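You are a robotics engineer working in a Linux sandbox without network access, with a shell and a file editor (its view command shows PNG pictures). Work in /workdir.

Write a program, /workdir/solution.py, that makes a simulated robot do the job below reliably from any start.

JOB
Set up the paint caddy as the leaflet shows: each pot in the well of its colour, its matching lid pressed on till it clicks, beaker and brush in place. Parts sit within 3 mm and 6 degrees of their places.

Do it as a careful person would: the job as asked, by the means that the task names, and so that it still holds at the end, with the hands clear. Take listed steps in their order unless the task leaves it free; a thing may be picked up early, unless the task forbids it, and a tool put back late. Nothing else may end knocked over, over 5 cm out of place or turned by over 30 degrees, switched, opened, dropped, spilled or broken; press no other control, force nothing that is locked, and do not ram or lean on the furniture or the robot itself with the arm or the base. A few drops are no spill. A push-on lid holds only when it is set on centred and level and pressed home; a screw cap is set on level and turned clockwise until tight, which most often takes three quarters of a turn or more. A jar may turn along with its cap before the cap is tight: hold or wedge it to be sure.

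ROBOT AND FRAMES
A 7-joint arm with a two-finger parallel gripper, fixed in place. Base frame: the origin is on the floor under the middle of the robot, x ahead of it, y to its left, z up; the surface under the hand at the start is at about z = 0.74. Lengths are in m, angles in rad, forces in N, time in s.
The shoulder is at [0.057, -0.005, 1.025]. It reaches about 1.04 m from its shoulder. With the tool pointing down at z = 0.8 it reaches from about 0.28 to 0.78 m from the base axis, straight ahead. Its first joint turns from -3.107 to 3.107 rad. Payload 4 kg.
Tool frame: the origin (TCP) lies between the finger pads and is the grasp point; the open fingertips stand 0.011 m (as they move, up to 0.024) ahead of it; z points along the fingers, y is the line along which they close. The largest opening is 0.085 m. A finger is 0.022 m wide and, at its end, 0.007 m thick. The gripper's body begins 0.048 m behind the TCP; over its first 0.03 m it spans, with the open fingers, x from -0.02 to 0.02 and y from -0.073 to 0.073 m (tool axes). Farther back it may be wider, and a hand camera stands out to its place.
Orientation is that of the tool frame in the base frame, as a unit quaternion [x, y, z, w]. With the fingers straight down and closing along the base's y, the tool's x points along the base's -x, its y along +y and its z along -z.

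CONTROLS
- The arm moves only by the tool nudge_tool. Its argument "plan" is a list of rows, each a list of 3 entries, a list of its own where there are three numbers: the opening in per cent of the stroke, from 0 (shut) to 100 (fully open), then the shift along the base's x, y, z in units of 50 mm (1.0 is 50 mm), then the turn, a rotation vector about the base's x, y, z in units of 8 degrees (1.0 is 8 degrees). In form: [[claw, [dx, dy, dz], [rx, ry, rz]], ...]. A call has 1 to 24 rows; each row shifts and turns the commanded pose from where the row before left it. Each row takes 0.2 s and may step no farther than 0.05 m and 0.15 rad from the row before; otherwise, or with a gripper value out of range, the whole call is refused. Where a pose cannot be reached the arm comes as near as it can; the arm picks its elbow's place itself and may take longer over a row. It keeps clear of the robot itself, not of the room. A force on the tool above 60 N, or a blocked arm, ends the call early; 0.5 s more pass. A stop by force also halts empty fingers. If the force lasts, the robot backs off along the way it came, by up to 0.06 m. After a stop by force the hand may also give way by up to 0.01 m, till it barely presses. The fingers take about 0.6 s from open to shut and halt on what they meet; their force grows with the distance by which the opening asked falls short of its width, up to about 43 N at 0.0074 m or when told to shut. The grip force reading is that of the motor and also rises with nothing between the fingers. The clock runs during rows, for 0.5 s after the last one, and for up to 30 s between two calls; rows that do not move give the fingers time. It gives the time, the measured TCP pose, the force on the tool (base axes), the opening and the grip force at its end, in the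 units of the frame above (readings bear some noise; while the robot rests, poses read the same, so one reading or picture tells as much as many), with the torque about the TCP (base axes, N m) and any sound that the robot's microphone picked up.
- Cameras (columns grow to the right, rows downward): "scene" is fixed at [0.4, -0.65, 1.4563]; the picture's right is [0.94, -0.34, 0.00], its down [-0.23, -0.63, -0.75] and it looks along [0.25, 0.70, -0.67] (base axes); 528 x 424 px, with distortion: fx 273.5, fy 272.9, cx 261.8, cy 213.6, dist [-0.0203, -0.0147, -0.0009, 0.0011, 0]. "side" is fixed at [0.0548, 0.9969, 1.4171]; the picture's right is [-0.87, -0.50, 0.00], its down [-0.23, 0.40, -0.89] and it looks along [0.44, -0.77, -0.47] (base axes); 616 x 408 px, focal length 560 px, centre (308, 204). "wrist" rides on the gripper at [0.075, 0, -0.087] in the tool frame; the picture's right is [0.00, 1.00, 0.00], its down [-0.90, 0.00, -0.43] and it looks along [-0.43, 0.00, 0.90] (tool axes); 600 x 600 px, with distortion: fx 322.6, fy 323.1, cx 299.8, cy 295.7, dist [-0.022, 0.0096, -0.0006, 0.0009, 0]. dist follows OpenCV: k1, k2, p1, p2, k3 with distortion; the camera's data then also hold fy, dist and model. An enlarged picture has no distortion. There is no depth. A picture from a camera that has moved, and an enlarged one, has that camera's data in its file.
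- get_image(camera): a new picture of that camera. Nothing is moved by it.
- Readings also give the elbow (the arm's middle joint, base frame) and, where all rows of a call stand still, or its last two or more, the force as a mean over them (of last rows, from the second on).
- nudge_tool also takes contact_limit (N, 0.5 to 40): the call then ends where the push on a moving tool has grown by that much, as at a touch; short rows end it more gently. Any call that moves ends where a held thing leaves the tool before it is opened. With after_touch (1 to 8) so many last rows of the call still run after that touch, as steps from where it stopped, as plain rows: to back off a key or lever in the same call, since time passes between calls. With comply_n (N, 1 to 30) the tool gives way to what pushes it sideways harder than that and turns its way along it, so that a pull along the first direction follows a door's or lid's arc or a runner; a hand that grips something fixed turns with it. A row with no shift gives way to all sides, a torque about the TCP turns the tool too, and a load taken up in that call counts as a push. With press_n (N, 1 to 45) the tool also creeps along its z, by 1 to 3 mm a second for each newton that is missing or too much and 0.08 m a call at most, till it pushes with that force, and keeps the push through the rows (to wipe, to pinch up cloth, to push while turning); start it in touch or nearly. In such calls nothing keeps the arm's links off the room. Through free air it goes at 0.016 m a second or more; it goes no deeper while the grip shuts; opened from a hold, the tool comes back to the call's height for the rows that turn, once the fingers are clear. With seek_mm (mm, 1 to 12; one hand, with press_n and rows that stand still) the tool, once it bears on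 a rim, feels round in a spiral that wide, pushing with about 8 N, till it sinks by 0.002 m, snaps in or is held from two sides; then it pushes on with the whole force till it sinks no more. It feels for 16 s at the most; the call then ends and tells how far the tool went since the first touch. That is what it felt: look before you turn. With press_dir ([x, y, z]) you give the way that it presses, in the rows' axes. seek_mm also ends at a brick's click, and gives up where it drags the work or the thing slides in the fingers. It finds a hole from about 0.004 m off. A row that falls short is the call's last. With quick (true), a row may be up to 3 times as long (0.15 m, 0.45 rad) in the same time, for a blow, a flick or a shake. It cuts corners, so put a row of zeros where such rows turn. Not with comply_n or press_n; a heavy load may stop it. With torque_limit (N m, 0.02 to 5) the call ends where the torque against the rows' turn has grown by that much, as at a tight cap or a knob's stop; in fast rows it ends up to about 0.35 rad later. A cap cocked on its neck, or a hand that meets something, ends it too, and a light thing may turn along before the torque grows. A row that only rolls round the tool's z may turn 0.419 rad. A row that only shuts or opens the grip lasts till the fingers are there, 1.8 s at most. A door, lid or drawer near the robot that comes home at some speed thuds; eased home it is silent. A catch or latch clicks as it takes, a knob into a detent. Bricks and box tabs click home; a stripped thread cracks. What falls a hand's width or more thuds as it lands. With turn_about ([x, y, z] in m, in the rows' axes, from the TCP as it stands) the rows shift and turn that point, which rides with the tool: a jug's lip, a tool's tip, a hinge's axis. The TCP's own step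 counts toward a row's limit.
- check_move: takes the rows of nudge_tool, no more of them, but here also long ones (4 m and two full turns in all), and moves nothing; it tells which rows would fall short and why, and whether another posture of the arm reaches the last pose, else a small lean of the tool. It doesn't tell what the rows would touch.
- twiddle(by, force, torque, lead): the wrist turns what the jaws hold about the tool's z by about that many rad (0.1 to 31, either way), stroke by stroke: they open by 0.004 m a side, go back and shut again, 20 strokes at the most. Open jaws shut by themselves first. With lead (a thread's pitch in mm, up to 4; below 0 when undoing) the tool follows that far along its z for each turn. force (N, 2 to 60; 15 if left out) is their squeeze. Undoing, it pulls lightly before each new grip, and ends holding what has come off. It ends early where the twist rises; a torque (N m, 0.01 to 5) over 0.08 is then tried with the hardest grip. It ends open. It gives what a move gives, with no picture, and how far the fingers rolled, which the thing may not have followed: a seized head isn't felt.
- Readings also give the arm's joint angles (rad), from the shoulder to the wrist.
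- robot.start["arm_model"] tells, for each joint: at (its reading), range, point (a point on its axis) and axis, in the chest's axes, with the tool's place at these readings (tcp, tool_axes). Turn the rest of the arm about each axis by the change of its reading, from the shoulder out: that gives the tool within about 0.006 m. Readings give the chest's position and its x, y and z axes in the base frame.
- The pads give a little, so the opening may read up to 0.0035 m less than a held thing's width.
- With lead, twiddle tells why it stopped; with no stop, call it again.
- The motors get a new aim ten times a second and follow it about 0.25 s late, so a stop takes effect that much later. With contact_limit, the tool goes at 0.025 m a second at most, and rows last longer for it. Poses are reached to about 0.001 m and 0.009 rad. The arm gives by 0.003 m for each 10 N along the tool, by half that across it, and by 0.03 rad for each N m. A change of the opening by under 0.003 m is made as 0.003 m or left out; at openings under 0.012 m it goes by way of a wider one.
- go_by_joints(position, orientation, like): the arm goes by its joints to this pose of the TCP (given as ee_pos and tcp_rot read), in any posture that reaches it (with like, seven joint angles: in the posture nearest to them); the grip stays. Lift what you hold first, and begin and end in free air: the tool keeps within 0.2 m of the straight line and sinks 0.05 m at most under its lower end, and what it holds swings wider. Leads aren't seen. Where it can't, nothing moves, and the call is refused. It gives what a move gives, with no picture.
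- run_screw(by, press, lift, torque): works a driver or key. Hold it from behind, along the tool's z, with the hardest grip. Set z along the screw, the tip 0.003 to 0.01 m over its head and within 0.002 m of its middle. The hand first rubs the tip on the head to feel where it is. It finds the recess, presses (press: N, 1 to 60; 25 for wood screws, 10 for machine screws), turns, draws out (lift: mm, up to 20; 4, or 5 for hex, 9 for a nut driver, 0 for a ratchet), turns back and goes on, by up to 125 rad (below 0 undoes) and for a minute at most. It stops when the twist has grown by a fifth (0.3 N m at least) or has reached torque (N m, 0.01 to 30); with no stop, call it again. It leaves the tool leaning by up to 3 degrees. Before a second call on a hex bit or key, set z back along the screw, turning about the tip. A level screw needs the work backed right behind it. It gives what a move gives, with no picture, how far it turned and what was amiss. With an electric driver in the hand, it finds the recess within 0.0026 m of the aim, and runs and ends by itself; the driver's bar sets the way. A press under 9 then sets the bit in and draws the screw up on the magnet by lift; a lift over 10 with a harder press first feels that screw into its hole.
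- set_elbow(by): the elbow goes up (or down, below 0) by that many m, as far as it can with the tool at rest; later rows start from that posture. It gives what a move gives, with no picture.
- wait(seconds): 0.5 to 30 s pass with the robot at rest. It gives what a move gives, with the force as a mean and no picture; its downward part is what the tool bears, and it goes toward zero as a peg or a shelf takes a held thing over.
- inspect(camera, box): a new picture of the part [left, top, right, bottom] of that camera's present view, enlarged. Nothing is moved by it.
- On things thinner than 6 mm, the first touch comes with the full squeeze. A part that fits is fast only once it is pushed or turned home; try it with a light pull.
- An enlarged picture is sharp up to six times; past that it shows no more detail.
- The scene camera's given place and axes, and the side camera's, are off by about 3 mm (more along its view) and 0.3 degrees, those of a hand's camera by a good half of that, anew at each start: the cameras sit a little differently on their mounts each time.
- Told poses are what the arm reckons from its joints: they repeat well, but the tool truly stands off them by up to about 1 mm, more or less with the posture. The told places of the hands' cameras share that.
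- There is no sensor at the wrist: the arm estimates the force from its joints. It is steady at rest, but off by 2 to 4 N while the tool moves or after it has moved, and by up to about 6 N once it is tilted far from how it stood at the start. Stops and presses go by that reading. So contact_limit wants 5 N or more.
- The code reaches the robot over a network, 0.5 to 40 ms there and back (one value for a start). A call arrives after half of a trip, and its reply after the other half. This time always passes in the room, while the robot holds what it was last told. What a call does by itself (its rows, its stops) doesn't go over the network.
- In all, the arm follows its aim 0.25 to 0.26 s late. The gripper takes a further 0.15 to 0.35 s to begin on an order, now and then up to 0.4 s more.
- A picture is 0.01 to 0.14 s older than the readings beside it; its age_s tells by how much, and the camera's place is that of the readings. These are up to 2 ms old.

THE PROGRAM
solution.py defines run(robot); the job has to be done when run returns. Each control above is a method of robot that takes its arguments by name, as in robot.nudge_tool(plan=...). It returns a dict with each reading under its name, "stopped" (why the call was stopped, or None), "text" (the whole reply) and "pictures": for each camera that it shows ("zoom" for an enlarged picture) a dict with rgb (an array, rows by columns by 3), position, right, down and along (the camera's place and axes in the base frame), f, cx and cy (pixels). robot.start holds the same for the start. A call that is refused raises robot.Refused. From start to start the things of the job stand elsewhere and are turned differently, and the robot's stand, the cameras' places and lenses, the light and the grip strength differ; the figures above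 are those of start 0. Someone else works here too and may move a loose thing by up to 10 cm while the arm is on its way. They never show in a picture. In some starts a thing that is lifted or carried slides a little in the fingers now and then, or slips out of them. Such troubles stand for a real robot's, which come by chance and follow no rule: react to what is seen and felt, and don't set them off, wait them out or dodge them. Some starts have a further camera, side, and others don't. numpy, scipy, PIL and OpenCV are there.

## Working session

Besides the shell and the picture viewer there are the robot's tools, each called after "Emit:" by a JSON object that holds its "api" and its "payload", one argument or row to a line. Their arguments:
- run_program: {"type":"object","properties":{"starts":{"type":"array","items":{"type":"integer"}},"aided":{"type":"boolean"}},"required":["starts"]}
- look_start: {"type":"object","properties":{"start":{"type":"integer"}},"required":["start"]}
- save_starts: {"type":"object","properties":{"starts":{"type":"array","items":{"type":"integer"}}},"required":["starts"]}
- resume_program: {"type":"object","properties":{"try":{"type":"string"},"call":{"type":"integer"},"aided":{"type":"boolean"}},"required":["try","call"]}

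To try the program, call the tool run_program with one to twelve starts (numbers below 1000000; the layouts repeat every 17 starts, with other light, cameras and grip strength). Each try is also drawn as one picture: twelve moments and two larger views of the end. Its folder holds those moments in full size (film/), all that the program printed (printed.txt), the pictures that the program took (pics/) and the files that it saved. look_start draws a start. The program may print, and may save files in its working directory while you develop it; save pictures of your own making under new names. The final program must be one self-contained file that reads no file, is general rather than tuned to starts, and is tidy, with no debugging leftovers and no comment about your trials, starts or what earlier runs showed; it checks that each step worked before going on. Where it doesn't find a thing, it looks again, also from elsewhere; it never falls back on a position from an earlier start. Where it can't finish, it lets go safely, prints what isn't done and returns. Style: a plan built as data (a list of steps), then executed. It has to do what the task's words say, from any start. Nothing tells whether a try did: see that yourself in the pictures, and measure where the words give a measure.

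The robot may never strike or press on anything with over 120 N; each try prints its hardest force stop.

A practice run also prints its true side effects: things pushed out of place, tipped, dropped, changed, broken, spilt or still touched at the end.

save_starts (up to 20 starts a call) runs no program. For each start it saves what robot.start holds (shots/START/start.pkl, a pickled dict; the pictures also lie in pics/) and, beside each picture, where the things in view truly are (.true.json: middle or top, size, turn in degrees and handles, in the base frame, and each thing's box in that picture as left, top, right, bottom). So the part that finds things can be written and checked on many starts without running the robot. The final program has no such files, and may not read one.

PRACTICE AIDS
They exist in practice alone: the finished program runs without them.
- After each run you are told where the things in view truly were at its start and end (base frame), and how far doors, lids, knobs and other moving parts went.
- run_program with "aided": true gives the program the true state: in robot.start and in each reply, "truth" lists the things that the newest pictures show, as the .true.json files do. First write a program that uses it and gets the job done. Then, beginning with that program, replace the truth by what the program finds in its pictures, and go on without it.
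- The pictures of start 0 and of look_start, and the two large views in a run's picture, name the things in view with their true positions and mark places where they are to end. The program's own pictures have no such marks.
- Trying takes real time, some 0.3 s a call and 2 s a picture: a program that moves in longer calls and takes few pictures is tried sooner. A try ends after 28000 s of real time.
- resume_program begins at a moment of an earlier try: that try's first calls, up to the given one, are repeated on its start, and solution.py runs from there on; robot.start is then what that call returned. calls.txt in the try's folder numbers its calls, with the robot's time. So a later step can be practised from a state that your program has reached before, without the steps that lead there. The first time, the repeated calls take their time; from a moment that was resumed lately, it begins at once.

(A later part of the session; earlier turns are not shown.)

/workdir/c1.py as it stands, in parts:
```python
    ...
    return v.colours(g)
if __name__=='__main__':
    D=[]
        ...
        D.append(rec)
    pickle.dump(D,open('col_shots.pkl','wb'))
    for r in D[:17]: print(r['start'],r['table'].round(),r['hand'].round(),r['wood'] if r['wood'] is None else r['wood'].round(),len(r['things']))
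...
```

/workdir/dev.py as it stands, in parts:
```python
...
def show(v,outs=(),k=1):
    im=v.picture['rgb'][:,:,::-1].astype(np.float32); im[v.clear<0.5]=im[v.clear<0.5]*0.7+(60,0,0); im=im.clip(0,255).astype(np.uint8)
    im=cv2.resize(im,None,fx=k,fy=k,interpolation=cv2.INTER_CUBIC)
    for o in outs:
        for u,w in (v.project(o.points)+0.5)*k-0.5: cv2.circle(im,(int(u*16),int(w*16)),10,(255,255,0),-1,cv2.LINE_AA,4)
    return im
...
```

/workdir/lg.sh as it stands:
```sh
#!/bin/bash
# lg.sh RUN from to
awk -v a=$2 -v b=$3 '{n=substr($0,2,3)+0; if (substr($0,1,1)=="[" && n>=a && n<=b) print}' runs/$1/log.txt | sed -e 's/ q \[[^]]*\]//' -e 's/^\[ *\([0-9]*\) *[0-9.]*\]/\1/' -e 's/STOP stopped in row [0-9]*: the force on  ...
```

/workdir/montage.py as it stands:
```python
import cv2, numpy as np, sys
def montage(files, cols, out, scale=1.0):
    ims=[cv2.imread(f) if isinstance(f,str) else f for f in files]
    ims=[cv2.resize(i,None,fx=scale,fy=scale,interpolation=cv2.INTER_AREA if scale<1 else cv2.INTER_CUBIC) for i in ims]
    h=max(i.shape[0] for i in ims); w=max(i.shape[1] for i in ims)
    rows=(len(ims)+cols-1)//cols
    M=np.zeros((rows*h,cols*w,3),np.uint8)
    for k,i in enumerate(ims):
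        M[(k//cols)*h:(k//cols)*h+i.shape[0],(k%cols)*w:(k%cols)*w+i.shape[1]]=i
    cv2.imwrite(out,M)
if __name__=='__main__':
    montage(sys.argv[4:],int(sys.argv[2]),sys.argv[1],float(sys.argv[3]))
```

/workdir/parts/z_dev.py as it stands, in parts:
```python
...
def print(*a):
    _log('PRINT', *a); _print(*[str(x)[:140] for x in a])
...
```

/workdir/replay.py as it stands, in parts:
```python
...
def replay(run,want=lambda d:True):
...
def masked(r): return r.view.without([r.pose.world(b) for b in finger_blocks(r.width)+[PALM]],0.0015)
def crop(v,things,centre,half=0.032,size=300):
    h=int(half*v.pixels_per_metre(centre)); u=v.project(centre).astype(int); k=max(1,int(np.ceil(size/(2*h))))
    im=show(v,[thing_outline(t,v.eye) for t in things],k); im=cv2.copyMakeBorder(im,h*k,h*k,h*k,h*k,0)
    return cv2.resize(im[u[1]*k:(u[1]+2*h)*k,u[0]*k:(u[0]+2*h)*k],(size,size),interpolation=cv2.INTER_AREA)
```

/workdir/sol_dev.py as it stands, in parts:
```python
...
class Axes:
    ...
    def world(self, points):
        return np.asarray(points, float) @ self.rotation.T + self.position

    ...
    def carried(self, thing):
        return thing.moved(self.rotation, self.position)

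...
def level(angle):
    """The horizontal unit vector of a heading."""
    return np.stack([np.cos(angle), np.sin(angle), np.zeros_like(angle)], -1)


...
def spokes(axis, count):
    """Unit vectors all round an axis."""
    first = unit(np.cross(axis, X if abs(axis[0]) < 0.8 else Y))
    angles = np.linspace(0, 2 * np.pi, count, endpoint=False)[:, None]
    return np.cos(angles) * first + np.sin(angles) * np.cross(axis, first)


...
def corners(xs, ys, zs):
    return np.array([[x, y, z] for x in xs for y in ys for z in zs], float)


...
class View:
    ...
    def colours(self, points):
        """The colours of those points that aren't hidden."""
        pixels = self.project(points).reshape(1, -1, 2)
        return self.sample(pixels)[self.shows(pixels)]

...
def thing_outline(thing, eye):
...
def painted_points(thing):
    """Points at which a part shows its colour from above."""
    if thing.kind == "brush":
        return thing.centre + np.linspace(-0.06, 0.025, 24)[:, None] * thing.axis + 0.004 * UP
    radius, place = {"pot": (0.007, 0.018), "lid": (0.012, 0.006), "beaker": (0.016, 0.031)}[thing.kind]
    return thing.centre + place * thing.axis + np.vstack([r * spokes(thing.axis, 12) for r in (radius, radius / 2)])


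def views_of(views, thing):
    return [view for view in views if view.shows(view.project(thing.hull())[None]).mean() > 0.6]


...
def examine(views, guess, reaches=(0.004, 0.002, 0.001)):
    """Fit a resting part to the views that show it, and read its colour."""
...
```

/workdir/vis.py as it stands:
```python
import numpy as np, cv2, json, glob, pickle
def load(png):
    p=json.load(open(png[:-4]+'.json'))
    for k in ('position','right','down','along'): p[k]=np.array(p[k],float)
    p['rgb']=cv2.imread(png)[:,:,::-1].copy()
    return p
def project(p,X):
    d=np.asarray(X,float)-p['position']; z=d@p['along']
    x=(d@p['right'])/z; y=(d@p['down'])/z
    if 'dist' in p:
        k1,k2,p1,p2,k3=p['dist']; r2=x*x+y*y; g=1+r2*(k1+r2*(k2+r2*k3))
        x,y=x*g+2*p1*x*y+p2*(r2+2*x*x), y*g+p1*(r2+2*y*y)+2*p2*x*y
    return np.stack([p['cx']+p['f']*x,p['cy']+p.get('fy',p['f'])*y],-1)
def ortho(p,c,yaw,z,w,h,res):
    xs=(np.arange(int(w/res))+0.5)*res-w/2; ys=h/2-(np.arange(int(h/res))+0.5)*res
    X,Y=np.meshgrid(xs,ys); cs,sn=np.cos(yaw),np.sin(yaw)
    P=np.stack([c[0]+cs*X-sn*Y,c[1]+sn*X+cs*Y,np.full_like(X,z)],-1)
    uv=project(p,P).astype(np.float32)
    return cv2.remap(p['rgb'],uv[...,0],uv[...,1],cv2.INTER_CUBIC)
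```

View /workdir/v/a.png

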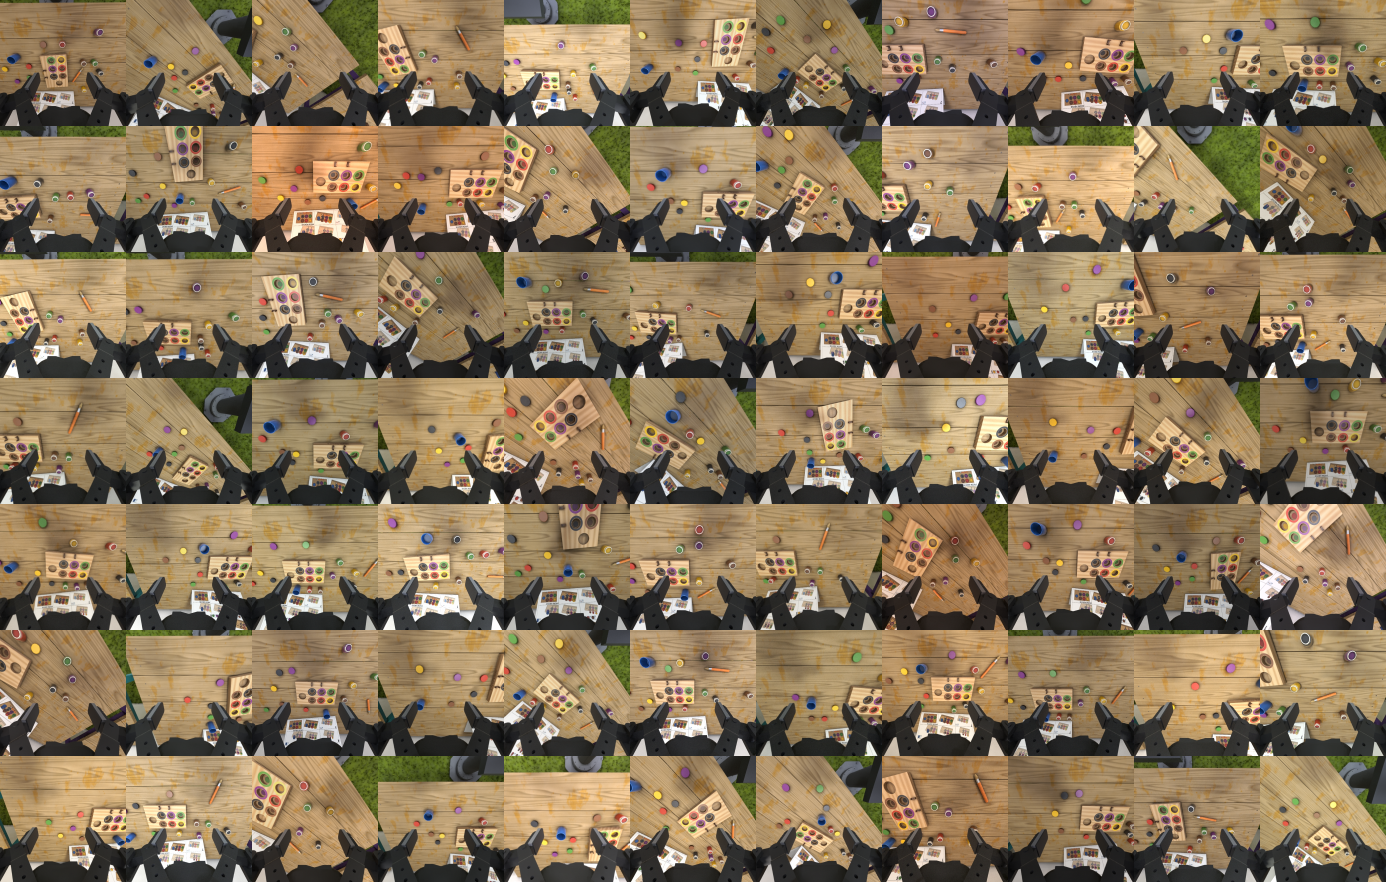

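```bash
cd /workdir && cat > c2.py <<'EOF'
from dev import *
import pickle
lin=lambda c:(np.asarray(c)/255.)**2.2
col=dict(turmeric=(0,190,230),paprika=(0,0,255),cinnamon=(20,70,130),spinach=(0,150,0),beetroot=(160,0,160),charcoal=(0,0,0),beaker=(255,0,0),brush=(0,130,255),table=(200,200,0))
def chroma(l): c=l[0]-(l[1]+l[2])/2+0.866j*(l[1]-l[2]); return c/np.sqrt(abs(c))
def scatter(pts,title,S=300,size=(500,520)):
    im=np.full((*size,3),255,np.uint8); o=(170,270)
    for g in np.arange(-1,1.3,0.2):
        cv2.line(im,(int(o[0]+g*S),0),(int(o[0]+g*S),size[0]),(225,)*3); cv2.line(im,(0,int(o[1]-g*S)),(size[1],int(o[1]-g*S)),(225,)*3)
    for kind,p,t in pts:
        u=(int(o[0]+t.real*S),int(o[1]-t.imag*S))
        if kind=='ring': cv2.drawMarker(im,u,col[p],cv2.MARKER_CROSS,5)
        elif kind=='lid': cv2.drawMarker(im,u,col[p],cv2.MARKER_TILTED_CROSS,4)
        else: cv2.circle(im,u,1,col[p],-1)
    cv2.putText(im,title,(5,15),0,0.5,(0,0,0)); return im
def nb(w): return w/np.exp(np.log(w).mean())
if __name__=='__main__':
    D=pickle.load(open('col_shots.pkl','rb'))
    T0=np.exp(np.mean([np.log(lin(r['table'])) for r in D],0)); H0=np.exp(np.mean([np.log(lin(r['hand'])) for r in D],0)); print(255*T0**(1/2.2),255*H0**(1/2.2))
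    ims=[]
    for name,f in [('raw',lambda r:1),('table cast',lambda r:nb(lin(r['table'])/T0)),('table full',lambda r:lin(r['table'])/T0),('hand cast',lambda r:nb(lin(r['hand'])/H0))]:
        ims.append(scatter([(k,p,chroma(lin(c)/f(r))) for r in D for k,p,c,s in r['things']+[('t','table',r['table'],0)]],name))
    montage(ims,2,'v/b.png')
EOF
python3 c2.py
```

```text
[170.0217 140.4559 100.1864] [40.9274 40.569  39.168 ]
```

View /workdir/v/b.png

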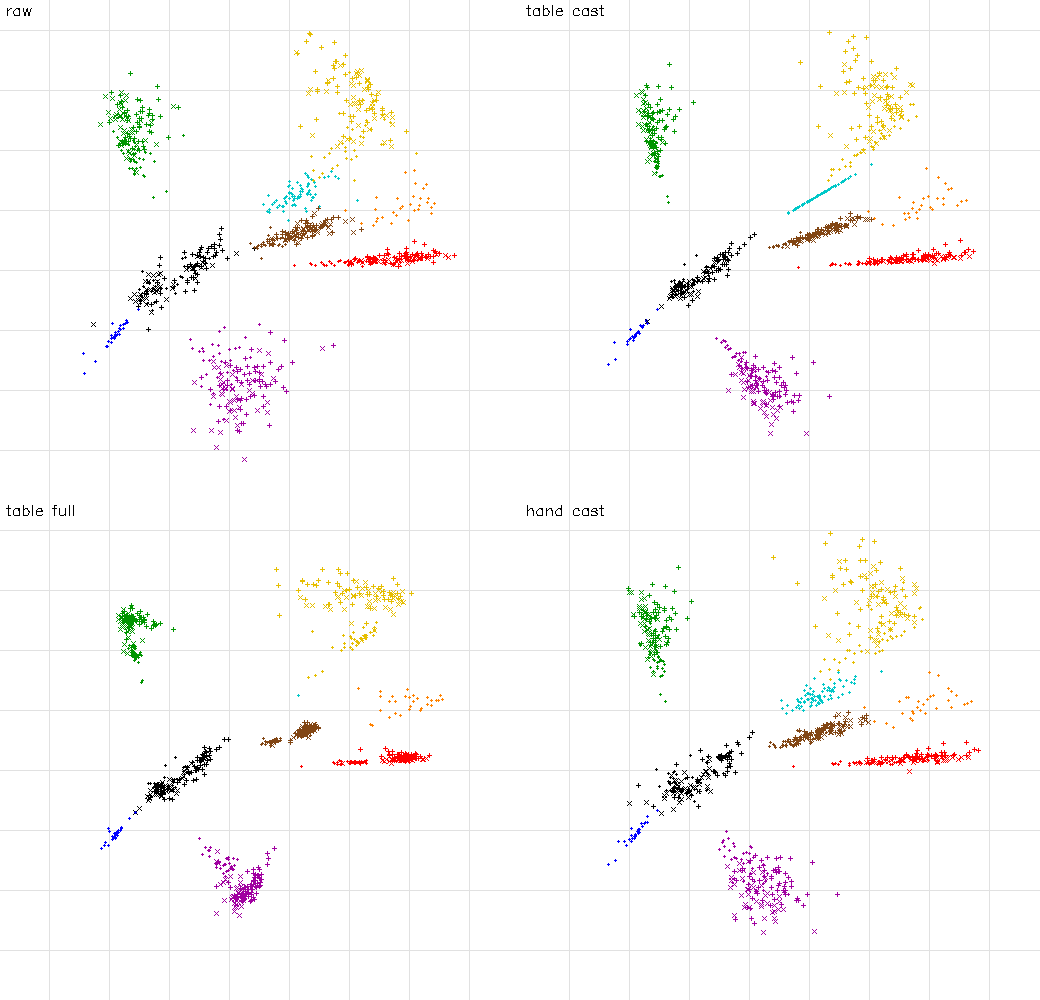

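```bash
cd /workdir && cat > c3.py <<'EOF'
from c1 import *
D=[]
for run in sorted(glob.glob('runs/009_*')+glob.glob('runs/010_*')):
    R=replay(run,lambda d:d['n']<(228 if run.endswith('13') else 340))
    L=list(R.values()); fan=[masked(r) for r in L[:6]]
    g=np.array([[*(SHOULDER+r*level(b))[:2],TABLE] for r in np.arange(0.35,0.75,0.02) for b in np.radians(np.arange(-70,70,2.))])
    cs=np.vstack([v.colours(g) for v in fan]); rec=dict(start=run,table=np.median(cs,0),things=[],fan=[np.median(v.colours(g),0) for v in fan],hands=[np.median(r.view.image[560:595,250:350].reshape(-1,3),0) for r in L])
    cad=L[9].scene.caddy
    gc=cad.world(corners(np.arange(-.3,.3,.015),np.arange(-.3,.3,.015),(TABLE,))); rec['table2']=np.median(np.vstack([v.colours(gc) for v in fan]),0)
    for r in L[6:9]:
        v=masked(r)
        for well,p in zip(WELLS,PAINTS):
            c=v.colours(cad.world([*well,CADDY_TOP])+0.0245*spokes(UP,24))
            if len(c)>12: rec['things'].append(('ring',p,np.median(c,0),1,'ring',r.n))
    for name,t in L[9].scene.loose.items():
        if run.endswith('13') and name=='cinnamon lid': t=replace(t,paint='charcoal')
        for v in views_of(fan,t):
            c=v.colours(painted_points(t))
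            if len(c)>12: rec['things'].append((t.kind,t.paint or t.kind,np.median(c,0),1,'fan',0))
    for r in L[9:]:
        who=r.caller[-1] if r.caller else ''
        if who in('sight','place') and r.step in r.scene.loose:
            v=masked(r); s=examine([v],r.scene.loose[r.step])
            if s.score>0.45: rec['things'].append((s.kind,s.paint or s.kind,np.median(v.colours(painted_points(s)),0),s.score,who,r.n))
    D.append(rec); h=np.array(rec['hands'])
    print(run[5:],rec['table'].round(),rec['table2'].round(),np.array(rec['fan'])[:,1].round(),'hand',np.percentile(h[:,1],[5,50,95]).round(),len(rec['things']))
pickle.dump(D,open('col_runs.pkl','wb'))
EOF
python3 c3.py; cat > c4.py <<'EOF'
from c2 import *
D=pickle.load(open('col_runs.pkl','rb')); T0=lin([170,140,100]); ims=[]
for who in (('ring','fan'),('sight',),('place',)):
    ims.append(scatter([(k,p,chroma(lin(c)/(lin(r['table'])/T0))) for r in D for k,p,c,s,w,n in r['things'] if w in who],str(who)))
ims.append(scatter([(k,p,chroma(lin(c))) for r in D for k,p,c,s,w,n in r['things']],'raw all'))
montage(ims,2,'v/b.png')
EOF
python3 c4.py
```

```text
009_start1 [150. 125.  90.] [163. 137.  99.] [149. 140. 129. 125.  98.  84.] hand [30. 35. 43.] 93
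009_start2 [146. 119.  85.] [155. 127.  91.] [126. 130. 128. 119.  96.  71.] hand [27. 31. 38.] 86
009_start3 [168. 138.  98.] [166. 137.  97.] [150. 156. 122. 128. 144. 144.] hand [31. 37. 43.] 98
009_start4 [192. 165. 122.] [190. 162. 120.] [204. 177. 147. 156. 175. 170.] hand [40. 45. 51.] 94
010_start10 [168. 142. 101.] [171. 144. 102.] [135. 144. 147. 146. 142. 137.] hand [26. 32. 38.] 93
010_start11 [180. 153. 110.] [179. 151. 107.] [147. 157. 160. 144. 160. 151.] hand [35. 43. 56.] 75
010_start12 [173. 149. 109.] [171. 146. 106.] [167. 156. 136. 148. 146. 157.] hand [30. 37. 53.] 93
010_start13 [221. 156. 100.] [213. 149.  95.] [171. 157. 128. 154. 173. 161.] hand [38. 44. 51.] 62
010_start14 [187. 142.  96.] [176. 134.  90.] [160. 159. 128. 125. 150. 163.] hand [31. 36. 44.] 97
010_start15 [175. 143. 102.] [198. 162. 116.] [173. 163. 150. 115. 110.  89.] hand [33. 40. 48.] 91
010_start16 [172. 149. 113.] [166. 143. 108.] [159. 150. 140. 137. 162. 166.] hand [34. 40. 45.] 105
010_start5 [182. 153. 112.] [182. 153. 110.] [155. 174. 149. 137. 155. 160.] hand [33. 39. 45.] 96
010_start6 [137. 115.  81.] [147. 124.  88.] [127. 125. 132. 109.  91.  68.] hand [26. 31. 39.] 91
010_start7 [168. 138. 108.] [164. 134. 104.] [154. 152. 136. 126. 132. 140.] hand [27. 33. 39.] 99
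010_start8 [196. 156. 112.] [197. 155. 110.] [159. 147. 137. 166. 170. 169.] hand [37. 44. 53.] 77
010_start9 [172. 145. 104.] [164. 138.  99.] [162. 160. 124. 128. 154. 166.] hand [31. 38. 44.] 94
```

View /workdir/v/b.png

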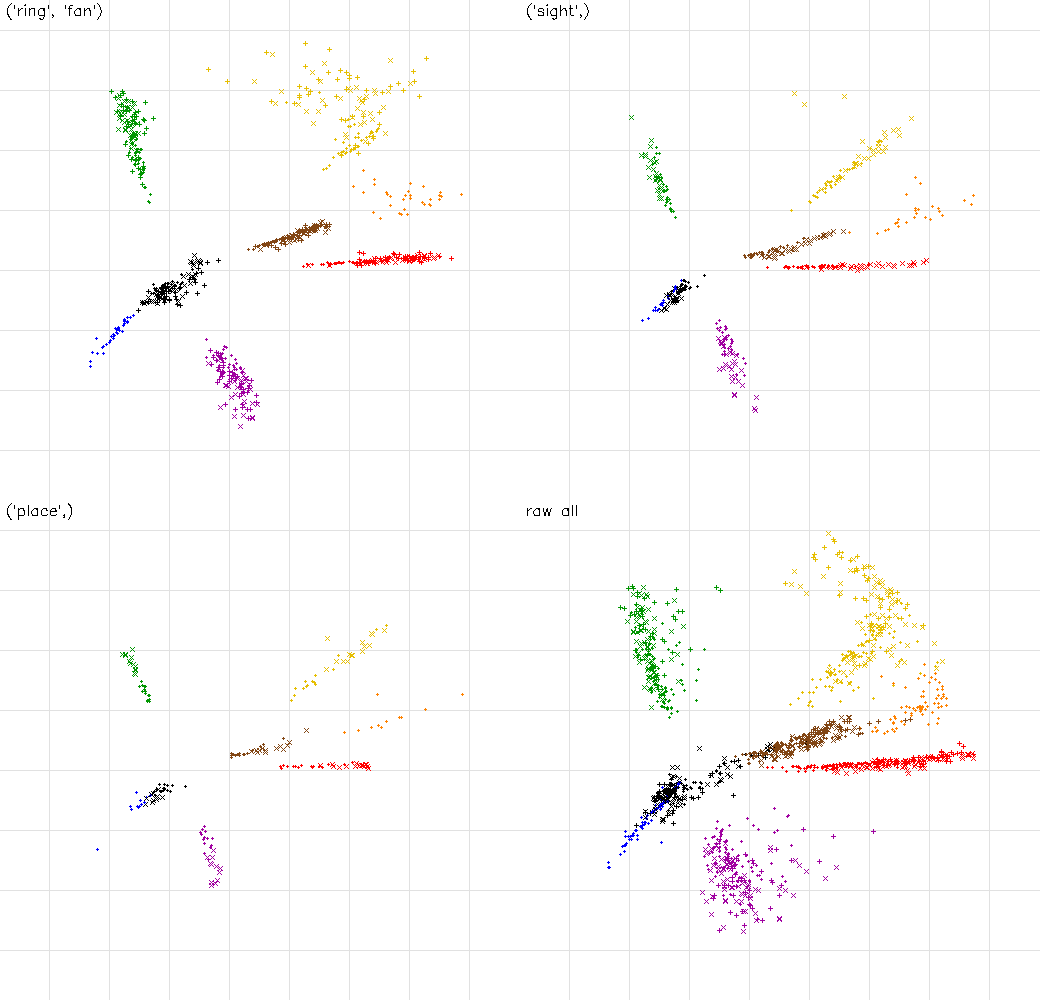

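```bash
cd /workdir && grep -n 'STEP brush' runs/010_start15/log.txt; grep ' survey ' runs/010_start15/log.txt | cut -c1-260;  ./lg.sh 010_start15 282 325 | grep -v '^[0-9]* held'; echo; grep -E 'sight|PRINT|best_grip|SEARCH' runs/010_start16/log.txt | grep -A22 -m1 'sight cinnamon lid' | cut -c1-120; ./lg.sh 010_start16 362 395
```

```text
437:[290  345.3] === STEP brush
[ 20   42.0] survey [-0.2 -0.9  0.8 -1.2 -0.9 -0.2] sheet Frame(x=np.float64(0.6400000000000008), y=np.float64(-0.63500000000001), yaw=np.float64(5.672320068981571), lift=0.0, score=np.float32(0.87590665)) 
282 nudge 2 p [ 569.9 -484.1 834.9] F [-0.6 1.7 0.9] w 48.8 g 29 
283 caddy True [ 483. -447.8 0.3] yaw -33.02 sc 0.92
283 seat [ 570.9 -484.3 810.3] tw 0 pi 6.6 ro 0.0 reach 51
284 nudge 2 G p [ 570.5 -484.4 832.2] F [-0.7 1.4 0.6] w 48.8 g 29 
285 nudge 2 G p [ 570.5 -484.4 829. ] F [-1.4 1.3 0.1] w 48.8 g 28 
286 nudge 3 G p [ 571.4 -484.4 823.3] F [-0.9 0.4 1. ] w 48.8 g 29 
287 nudge 6 G p [ 571.1 -484.3 810.2] F [-0.2 0.3 1.5] w 48.8 g 29 
287 lower short -0.1
288 nudge 1 p [ 571.1 -484.3 808. ] F [-1.4 -0.6 -1.2] w 60.8 g 0 
289 nudge 3 p [ 563.8 -477.3 892.9] F [-1. 0.7 0. ] w 60.8 g 0 
290 caddy True [ 482.8 -447.8 -0.1] yaw -32.99 sc 0.86
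290 check True beaker (array([0.8, 0.2, 0. ]), 0.88)
290 === STEP brush
290 best_grip [ 745.4 -384.2 769.6] tw 60 pi 35.0 ro -4.6 reach 31 strain 15.5
291 nudge 16 p [ 699.9 -405.4 850.7] F [-1.4 1.4 0.7] w 28.1 g 0 
292 nudge 1 p [ 701.7 -404. 840.2] F [-1.3 2.1 0.7] w 28.1 g 0 
293 sight brush c [ 755.7 -380.5 747. ] ax [-49.1 -29.5 0. ] sc 0.48 merit 0.44
294 nudge 2 p [ 732.7 -390.2 789.7] F [-1.9 1.1 -1.5] w 28.1 g 0 
295 sight brush c [ 758.9 -378.7 747. ] ax [-49.2 -29.4 0. ] sc 0.46 merit 0.40
296 nudge 1 p [ 734.8 -388.9 790.4] F [-0.7 1.7 -1.2] w 28.1 g 0 
297 sight brush c [ 761. -377. 747.] ax [-49.2 -29.4 0. ] sc 0.48 merit 0.41
297 grip [ 751.3 -380.6 769.6] tw 59 pi 35.0 ro -4.6 reach 29
298 nudge 6 G p [ 751.9 -379.8 769.3] F [-2.6 1.7 -1.2] w 28.1 g 0 
299 nudge 1 p [ 751.9 -381.2 772. ] F [-3. -0.4 0.5] w 0.0 g 24 
300 nudge 1 p [ 751.6 -380. 770.1] F [ 0. 1. -2.] w 24.8 g 0 
301 nudge 3 p [ 706. -400.9 839.1] F [-0.9 0.5 -2.6] w 24.8 g 0 
301 PRINT Setback: the fingers missed the brush
301 best_grip [ 751.3 -380.6 769.6] tw 59 pi 35.0 ro -4.6 reach 29 strain 15.6
302 nudge 1 p [ 706.7 -400.9 850.8] F [-0.1 1. -0.4] w 28.1 g 0 
303 nudge 1 p [ 706.4 -401.4 851.6] F [ 1.3 0.4 -0.4] w 28.1 g 0 
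304 nudge 1 p [ 707. -400.1 838.9] F [ 0. 0.8 -0.3] w 28.1 g 0 
305 sight brush c [ 765. -378.2 747. ] ax [-47.4 -32.2 0. ] sc 0.47 merit 0.45
306 nudge 3 p [ 742.1 -389.5 790.2] F [-2.8 1.9 -1.6] w 28.1 g 0 
307 sight brush c [ 766.8 -377.7 747. ] ax [-47.4 -32.2 0. ] sc 0.48 merit 0.40
307 grip [ 757.3 -381.9 769.6] tw 63 pi 35.0 ro -4.6 reach 14
308 nudge 6 G p [ 756.8 -382.6 770.4] F [-3.3 1.7 -0.5] w 28.1 g 0 
309 nudge 1 p [ 756.8 -383.1 772.1] F [-2. 0.3 3.4] w 0.0 g 24 
310 nudge 1 p [ 756.7 -382.1 769.8] F [-1.2 1.3 -0.6] w 24.8 g 0 
311 nudge 3 p [ 712.8 -404.4 839. ] F [-2. 3.3 0.1] w 24.8 g 0 
311 PRINT Setback: the fingers missed the brush
311 best_grip [ 757.4 -381.6 768.2] tw 51 pi 35.0 ro 0.0 reach 28 strain 13.7
312 nudge 1 p [ 713.4 -404.7 851.6] F [-1.7 0.7 -0.7] w 28.1 g 0 
313 nudge 3 p [ 712.5 -400.6 847.6] F [-2.6 1.5 -0.8] w 28.1 g 0 
314 nudge 1 p [ 711.7 -400.4 837.7] F [-2.6 1.4 1.4] w 28.1 g 0 
315 sight brush c [ 829.7 -336.7 747. ] ax [45.9 34.3 0. ] sc 0.79 merit 0.75
315 best_grip [ 819.8 -339.2 768.2] tw 38 pi 35.0 ro 0.0 reach 24 strain 13.9
316 nudge 1 p [ 711.7 -400.2 847.6] F [-1.6 0.6 -1.9] w 28.1 g 0 
317 nudge 3 p [ 772.7 -351. 846.7] F [-0.5 -0.1 -2.2] w 28.1 g 0 
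318 nudge 1 p [ 773. -351.1 837.7] F [-1.7 1.2 -0.8] w 28.1 g 0 
319 sight None
319 SEARCH brush [ 0.8 -0.3 0.7]
320 nudge 1 p [ 772.6 -350.7 847. ] F [-1.2 1.1 -0.4] w 28.1 g 0 
321 nudge 9 p [ 715.2 -287.5 950.6] F [ 0.2 -0.8 0.8] w 28.1 g 0 
322 best_grip [ 821. -337.9 768.2] tw 38 pi 35.0 ro 0.0 reach 24 strain 14.0
323 nudge 9 p [ 773.7 -350.5 846.5] F [-0.8 0.4 -1. ] w 28.1 g 0 
324 nudge 1 p [ 773.8 -349.3 837.8] F [-1.2 2.5 -1.8] w 28.1 g 0 
325 sight None
325 SEARCH brush [ 0.8 -0.3 0.7]

[183  234.5] sight cinnamon lid c [ 543.4 -420.3  746.8] ax [ 0.   0.  57.3] sc 0.49 merit 0.46
[185  235.8] sight None
[185  235.8] SEARCH cinnamon lid [ 0.5 -0.4  0.7]
[188  238.6] best_grip [ 541.7 -419.3  764.6] tw 0 pi 0.0 ro 0.0 reach 86 strain 6.6
[190  241.7] sight cinnamon lid c [ 543.6 -420.3  746.8] ax [ 0.   0.  57.3] sc 0.49 merit 0.43
[192  242.9] sight None
[192  242.9] SEARCH cinnamon lid [ 0.5 -0.4  0.7]
[195  245.8] best_grip [ 541.8 -419.1  764.6] tw 0 pi 0.0 ro 0.0 reach 86 strain 6.6
[197  248.2] sight cinnamon lid c [ 543.  -420.1  746.8] ax [ 0.   0.  57.3] sc 0.48 merit 0.40
[199  249.7] sight None
[199  249.7] SEARCH cinnamon lid [ 0.5 -0.4  0.7]
[202  252.5] best_grip [ 541.9 -419.4  764.6] tw 0 pi 0.0 ro 0.0 reach 85 strain 6.6
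[204  255.6] sight cinnamon lid c [ 543.5 -420.2  746.8] ax [ 0.   0.  57.3] sc 0.50 merit 0.46
[206  257.0] sight None
[206  257.0] SEARCH cinnamon lid [ 0.5 -0.4  0.7]
[209  259.7] best_grip [ 542.  -419.3  764.6] tw 0 pi 0.0 ro 0.0 reach 85 strain 6.6
[211  263.1] sight cinnamon lid c [ 543.2 -420.3  746.8] ax [ 0.   0.  57.3] sc 0.49 merit 0.43
[213  264.5] sight None
[213  264.5] PRINT Setback: the cinnamon lid isn't where it was seen
[213  264.5] SEARCH cinnamon lid [ 0.5 -0.4  0.7]
[216  267.4] best_grip [ 543.9 -421.4  764.6] tw 0 pi 0.0 ro 0.0 reach 82 strain 6.6
[218  270.3] sight cinnamon lid c [ 543.3 -420.3  746.8] ax [ 0.   0.  57.3] sc 0.51 merit 0.47
[220  271.6] sight None
362 caddy True [564.8 -98.9 0.1] yaw -89.97 sc 0.85
362 check True beaker (array([0.1, 0.1, 0. ]), 0.84)
362 === STEP brush
362 best_grip [755.8 207.9 768.2] tw -32 pi 14.0 ro 0.0 reach 55 strain 9.9
363 nudge 17 p [735.6 213.6 850.7] F [0. 0.7 0.9] w 28.4 g 0 
364 sight brush c [760.2 205.9 747. ] ax [-55.3 15. 0. ] sc 0.78 merit 0.78
365 nudge 2 p [750.8 208.2 793.6] F [-0.4 0.5 -1.6] w 28.4 g 0 
366 sight brush c [760.5 205.8 747. ] ax [-55.3 15. 0. ] sc 0.78 merit 0.76
366 grip [756.6 206.9 768.2] tw -32 pi 14.0 ro 0.0 reach 55
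367 nudge 6 G p [756. 206.5 767.5] F [ 1.2 -1.7 0.7] w 28.4 g 0 
368 nudge 1 p [756.8 207.1 768.5] F [ 1.1 -1.5 1.3] w 13.5 g 34 
369 nudge 4 p [756.3 207. 860.6] F [-0.1 -1.3 0. ] w 13.5 g 34 
370 nudge 20 p [ 492.5 -103.1 860.9] F [ 0.2 -0.1 -1.2] w 13.5 g 34 
371 held0 brush c [-1.5 0. 21.8] ax [-55.6 0. -14. ] sc 0.78 merit 0.76
371 held brush c [-2.1 -0.5 18.1] ax [-56.9 -0. -6.5] sc 0.63 merit 0.61
371 caddy True [565. -99.4 0.1] yaw -89.95 sc 0.92
372 nudge 2 p [494.1 -98.8 819. ] F [ 0.2 -1.2 -0.1] w 13.5 g 35 
373 held0 brush c [-2.1 -0.5 18.1] ax [-56.9 -0. -6.5] sc 0.63 merit 0.61
373 held brush c [-2.1 -0.1 18. ] ax [-56.9 -0. -6.6] sc 0.51 merit 0.50
373 caddy True [565.1 -99.3 0.9] yaw -89.92 sc 0.95
373 seat [493.2 -99.4 803. ] tw 102 pi 6.6 ro 0.0 reach 84
374 nudge 2 G p [493.1 -99.9 816.6] F [-0.4 -1. -1.1] w 13.5 g 34 
375 nudge 2 G p [493.6 -99.8 813.9] F [-0.2 -0.6 -2. ] w 13.5 g 34 
376 nudge 3 G p [493.3 -99.2 809.6] F [ 0. -2. 2.1] w 13.5 g 34 
377 nudge 3 G p [493.3 -99.1 809. ] F [ 1. -0.8 -0.8] w 13.5 g 34 TOUCH
378 nudge 3 G p [493.8 -99.3 808.9] F [ 0.1 -0.6 0.1] w 13.5 g 34 TOUCH
378 lower short 5.9
379 nudge 1 p [492.4 -98.8 833.1] F [-0.1 -0.7 -0.5] w 13.5 g 34 
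379 PRINT Setback: the brush caught on an edge
380 nudge 1 p [ 492.9 -100.1 858.9] F [-0.5 -0.4 -0.1] w 13.5 g 34 
381 nudge 1 p [492.8 -98.6 857.8] F [-1.1 -0.1 0.3] w 13.5 g 34 
382 held0 brush c [-2.1 -0.1 18. ] ax [-56.9 -0. -6.6] sc 0.51 merit 0.50
382 held brush c [-1.7 -0.8 11.7] ax [-57. -0. -5.9] sc 0.64 merit 0.63
382 caddy True [564.8 -99.4 0.2] yaw -89.97 sc 0.91
383 nudge 2 p [493.7 -99.1 813.2] F [ 0.6 -1.4 -0.9] w 13.5 g 33 
384 held0 brush c [-1.7 -0.8 11.7] ax [-57. -0. -5.9] sc 0.64 merit 0.63
384 held brush c [-1.9 0.1 18.7] ax [-56.7 -0. -8.1] sc 0.60 merit 0.59
384 caddy True [565.3 -99.6 0.6] yaw -90.02 sc 0.94
385 nudge 1 p [ 493.4 -100.3 821. ] F [-0.3 -0.5 -1.2] w 13.5 g 34 
386 held0 brush c [-1.9 0.1 18.7] ax [-56.7 -0. -8.1] sc 0.60 merit 0.59
386 held brush c [-1.9 0.2 18.7] ax [-56.7 -0. -8.2] sc 0.55 merit 0.53
386 caddy True [565.1 -99.7 0.4] yaw -89.93 sc 0.93
386 seat [ 492.9 -100.6 803.2] tw 102 pi 8.2 ro 0.0 reach 82
387 nudge 2 G p [ 493.4 -100.7 816.6] F [ 0.5 -0.3 -0.2] w 13.5 g 34 
388 nudge 2 G p [ 492.8 -100.7 814. ] F [ 0. -0.4 0.1] w 13.5 g 34 
389 nudge 3 G p [ 493. -100.4 808.9] F [-0.3 0.3 0.2] w 13.5 g 34 
390 nudge 3 G p [ 493.1 -100.5 807.8] F [0.3 0.1 0.8] w 13.5 g 34 TOUCH
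391 nudge 3 G p [ 492.8 -100.8 807.4] F [ 0.2 -0.4 0.1] w 13.5 g 34 TOUCH
391 lower short 4.2
392 nudge 1 p [ 492.8 -100.7 807.4] F [ 0.8 -0.1 0.6] w 25.7 g 0 
393 nudge 3 p [ 492.4 -111.9 891.2] F [-0.1 -0.8 -0.1] w 25.7 g 0 
394 caddy True [564.9 -99.7 -0.1] yaw -89.99 sc 0.89
394 check True brush (array([-0.1, 0.3, -0. ]), 0.78)
395 nudge 4 p [ 492.1 -112.2 1001.1] F [-1. -1.9 2.1] w 25.7 g 0 
395 PRINT The caddy is set up.
```

```bash
cd /workdir && python3 - <<'EOF'
from replay import *
ims=[]
R=replay('runs/010_start15',lambda d:d['n'] in (293,315,319))
for n,r in R.items():
    t=r.scene.loose['brush']; ims.append(cv2.resize(show(masked(r),[thing_outline(t,r.view.eye)]),(450,450),interpolation=cv2.INTER_AREA))
R=replay('runs/010_start16',lambda d:d['n'] in (183,185,371,373,382,386))
for n,r in R.items():
    if n<200:
        t=r.scene.loose['cinnamon lid']; ims.append(crop(masked(r),[t],t.centre,0.04,450))
    else:
        t=r.pose.carried(r.held); ims.append(crop(r.view,[t],t.centre+0.0*t.axis,0.09,450))
montage(ims,3,'v/a.png')
EOF
```

```text
(no output)
```

View /workdir/v/a.png

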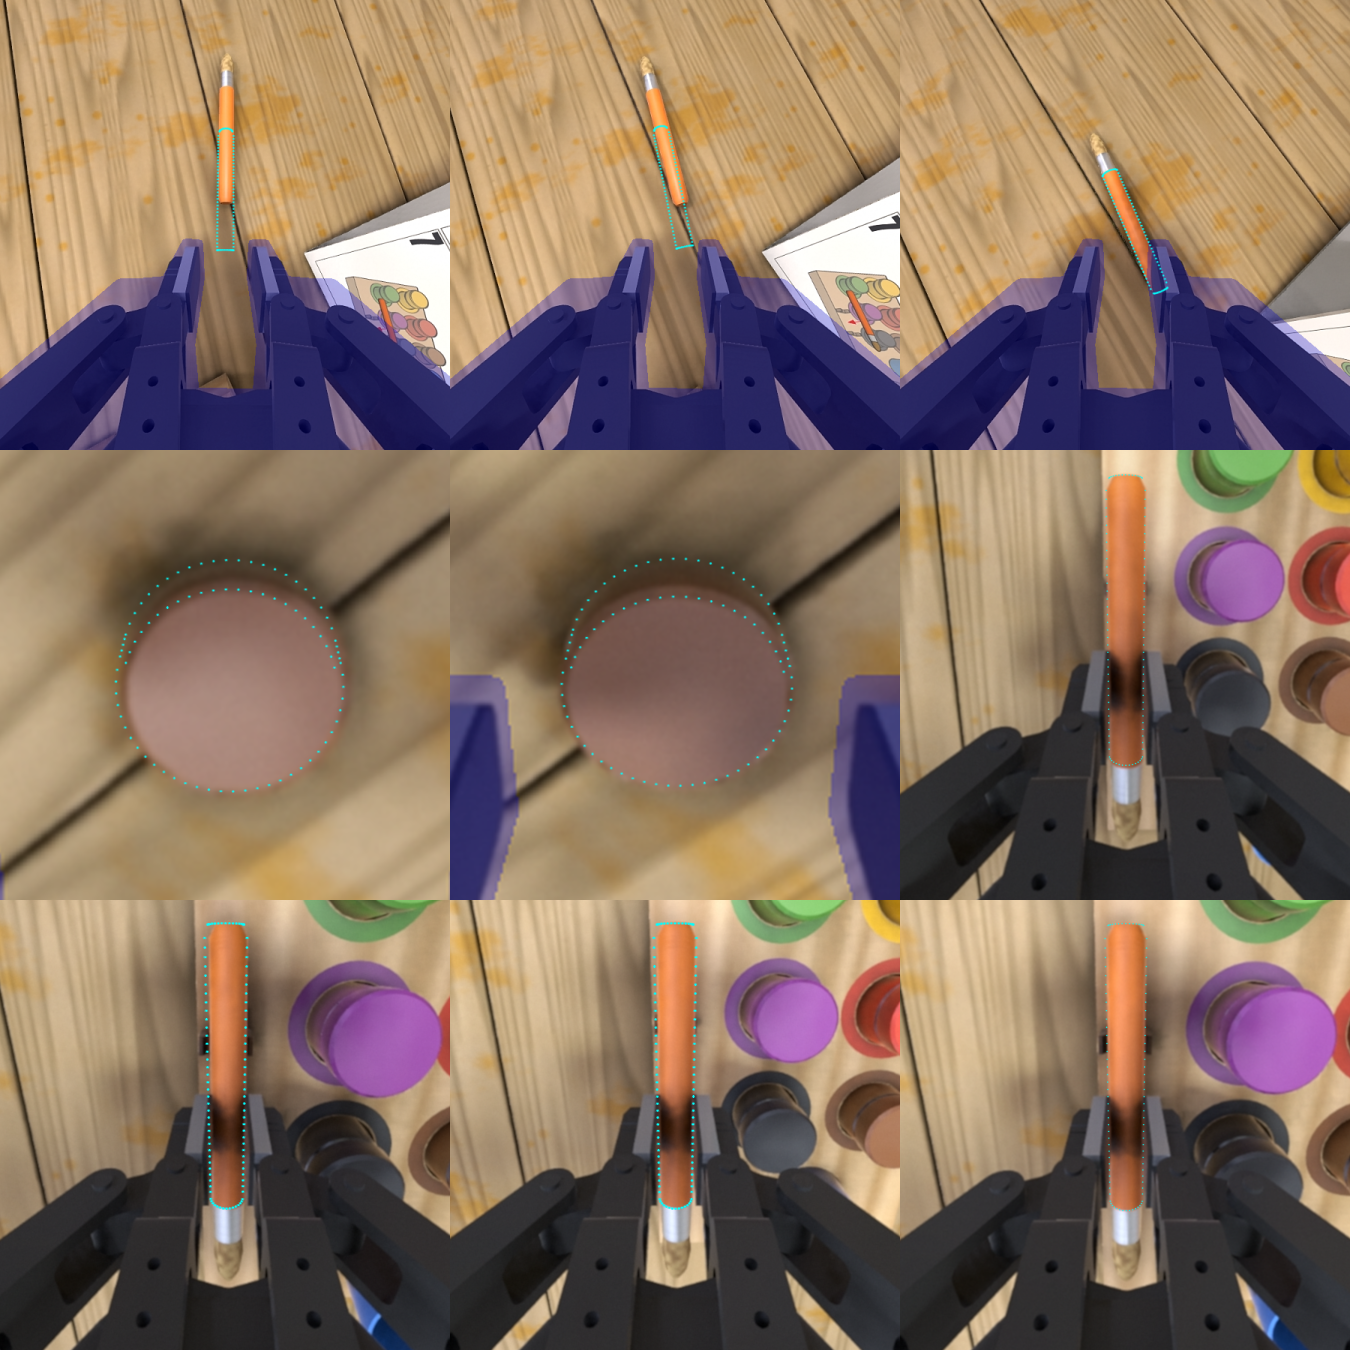

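```bash
cd /workdir
cat > c5.py <<'EOF'
from c2 import *
T0=lin([170,140,100]); P={}
for f,key in (('col_runs.pkl','table2'),('col_shots.pkl','table')):
    for r in pickle.load(open(f,'rb')):
        g=np.array([170,140,100])/r[key]
        for k,p,c,*rest in r['things']:
            if k=='ring' and f=='col_shots.pkl': continue
            c=np.minimum(c*g,255*g.min()); P.setdefault(p,[]).append(chroma(lin(c)))
for p,t in P.items():
    t=np.array(t); h=np.angle(t.mean()); o=t*np.exp(-1j*h)
    print(p,len(t),round(np.degrees(h),1),'along',np.percentile(o.real,[0,1,10,50,90,99,100]).round(2),'across',np.percentile(o.imag,[0,1,10,50,90,99,100]).round(3))
print('table',chroma(T0),np.degrees(np.angle(chroma(T0))))
pickle.dump(P,open('tints.pkl','wb'))
cv2.imwrite('v/b.png',scatter([('p',p,x) for p,t in P.items() for x in t],'all'))
EOF
python3 c5.py
```

```text
turmeric 298 39.3 along [0.39 0.46 0.56 0.75 0.87 0.95 1.03] across [-0.103 -0.096 -0.081 -0.059  0.179  0.291  0.294]
paprika 301 2.2 along [0.26 0.32 0.44 0.64 0.8  0.88 0.89] across [-0.022 -0.018 -0.009  0.     0.01   0.027  0.033]
cinnamon 305 14.6 along [0.18 0.19 0.25 0.39 0.49 0.55 0.58] across [-0.033 -0.028 -0.013  0.001  0.013  0.026  0.029]
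spinach 296 106.7 along [0.18 0.21 0.27 0.41 0.53 0.61 0.65] across [-0.098 -0.052 -0.017  0.001  0.019  0.033  0.038]
beetroot 285 -62.0 along [0.19 0.21 0.27 0.37 0.49 0.54 0.57] across [-0.086 -0.052 -0.028 -0.002  0.034  0.059  0.063]
charcoal 287 -104.2 along [-0.07 -0.06  0.02  0.07  0.11  0.14  0.17] across [-0.069 -0.054 -0.038 -0.01   0.055  0.094  0.149]
beaker 102 -130.6 along [0.04 0.07 0.12 0.26 0.32 0.4  0.41] across [-0.035 -0.033 -0.009  0.002  0.007  0.012  0.015]
brush 102 15.7 along [0.55 0.58 0.69 0.8  0.9  0.94 0.95] across [-0.053 -0.053 -0.043 -0.016  0.073  0.115  0.146]
table (0.4295345359707366+0.24490275243823736j) 29.6899926631085
```

```bash
cd /workdir && cat > c6.py <<'EOF'
from c2 import *
P={}
for f,key in (('col_runs.pkl','table2'),('col_shots.pkl','table')):
    for r in pickle.load(open(f,'rb')):
        g=np.array([170,140,100])/r[key]
        for k,p,c,*rest in r['things']:
            if k=='ring': continue
            c=np.minimum(c*g,255*g.min()); P.setdefault(p,[]).append(c)
ims=[]
for p,c in P.items():
    c=np.array(c); s=np.abs([chroma(lin(x)) for x in c]); w=c.min(1)/255
    print(p,'white',np.percentile(w,[0,1,10,50,90,99,100]).round(2),'ratio',np.percentile(w/s,[0,1,10,50,90,99,100]).round(2))
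pickle.dump(P,open('rgbs.pkl','wb'))
pts=[('p',p,abs(chroma(lin(x)))+1j*(x.min()/255-0.2)) for p,c in P.items() for x in c if p in('turmeric','cinnamon','charcoal','brush')]
pts+=[('lid','table',abs(chroma(lin(x)))+1j*(x.min()/255-0.2)) for x in np.outer(np.linspace(.2,1.4,20),[170,140,100])]
cv2.imwrite('v/b.png',scatter(pts,'whiteness-0.2 vs strength',S=330))
EOF
python3 c6.py
```

```text
beaker white [0.01 0.02 0.02 0.05 0.11 0.35 0.53] ratio [0.11 0.13 0.15 0.21 0.41 1.26 1.35]
turmeric white [0.13 0.15 0.18 0.25 0.37 0.53 0.66] ratio [0.19 0.22 0.3  0.34 0.45 0.78 0.9 ]
paprika white [0.12 0.14 0.19 0.27 0.33 0.49 0.52] ratio [0.31 0.32 0.35 0.45 0.49 0.67 0.72]
cinnamon white [0.15 0.17 0.21 0.29 0.39 0.49 0.56] ratio [0.57 0.58 0.64 0.83 0.92 1.07 1.18]
spinach white [0.16 0.18 0.22 0.3  0.36 0.47 0.53] ratio [0.56 0.57 0.6  0.78 0.86 0.99 1.08]
beetroot white [0.16 0.16 0.21 0.28 0.37 0.47 0.56] ratio [0.56 0.6  0.67 0.78 0.81 0.97 1.06]
charcoal white [0.15 0.17 0.2  0.29 0.36 0.54 0.59] ratio [ 2.03  2.09  2.46  3.82  5.75  8.5  26.06]
brush white [0.22 0.23 0.25 0.31 0.38 0.44 0.45] ratio [0.27 0.3  0.34 0.39 0.49 0.64 0.68]
```

```bash
cd /workdir && python3 - <<'EOF'
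from replay import *
ims=[]
for run,c in (('runs/010_start8',np.array([0.737,0.053,0.759])),('runs/010_start11',np.array([0.725,0.023,0.759]))):
    R=replay(run,lambda d:d['caller'][-1:]==['search'])
    for r in list(R.values())[:3]:
        ims.append(crop(masked(r),[],c,0.09,400))
montage(ims,3,'v/a.png')
EOF
```

```text
(no output)
```

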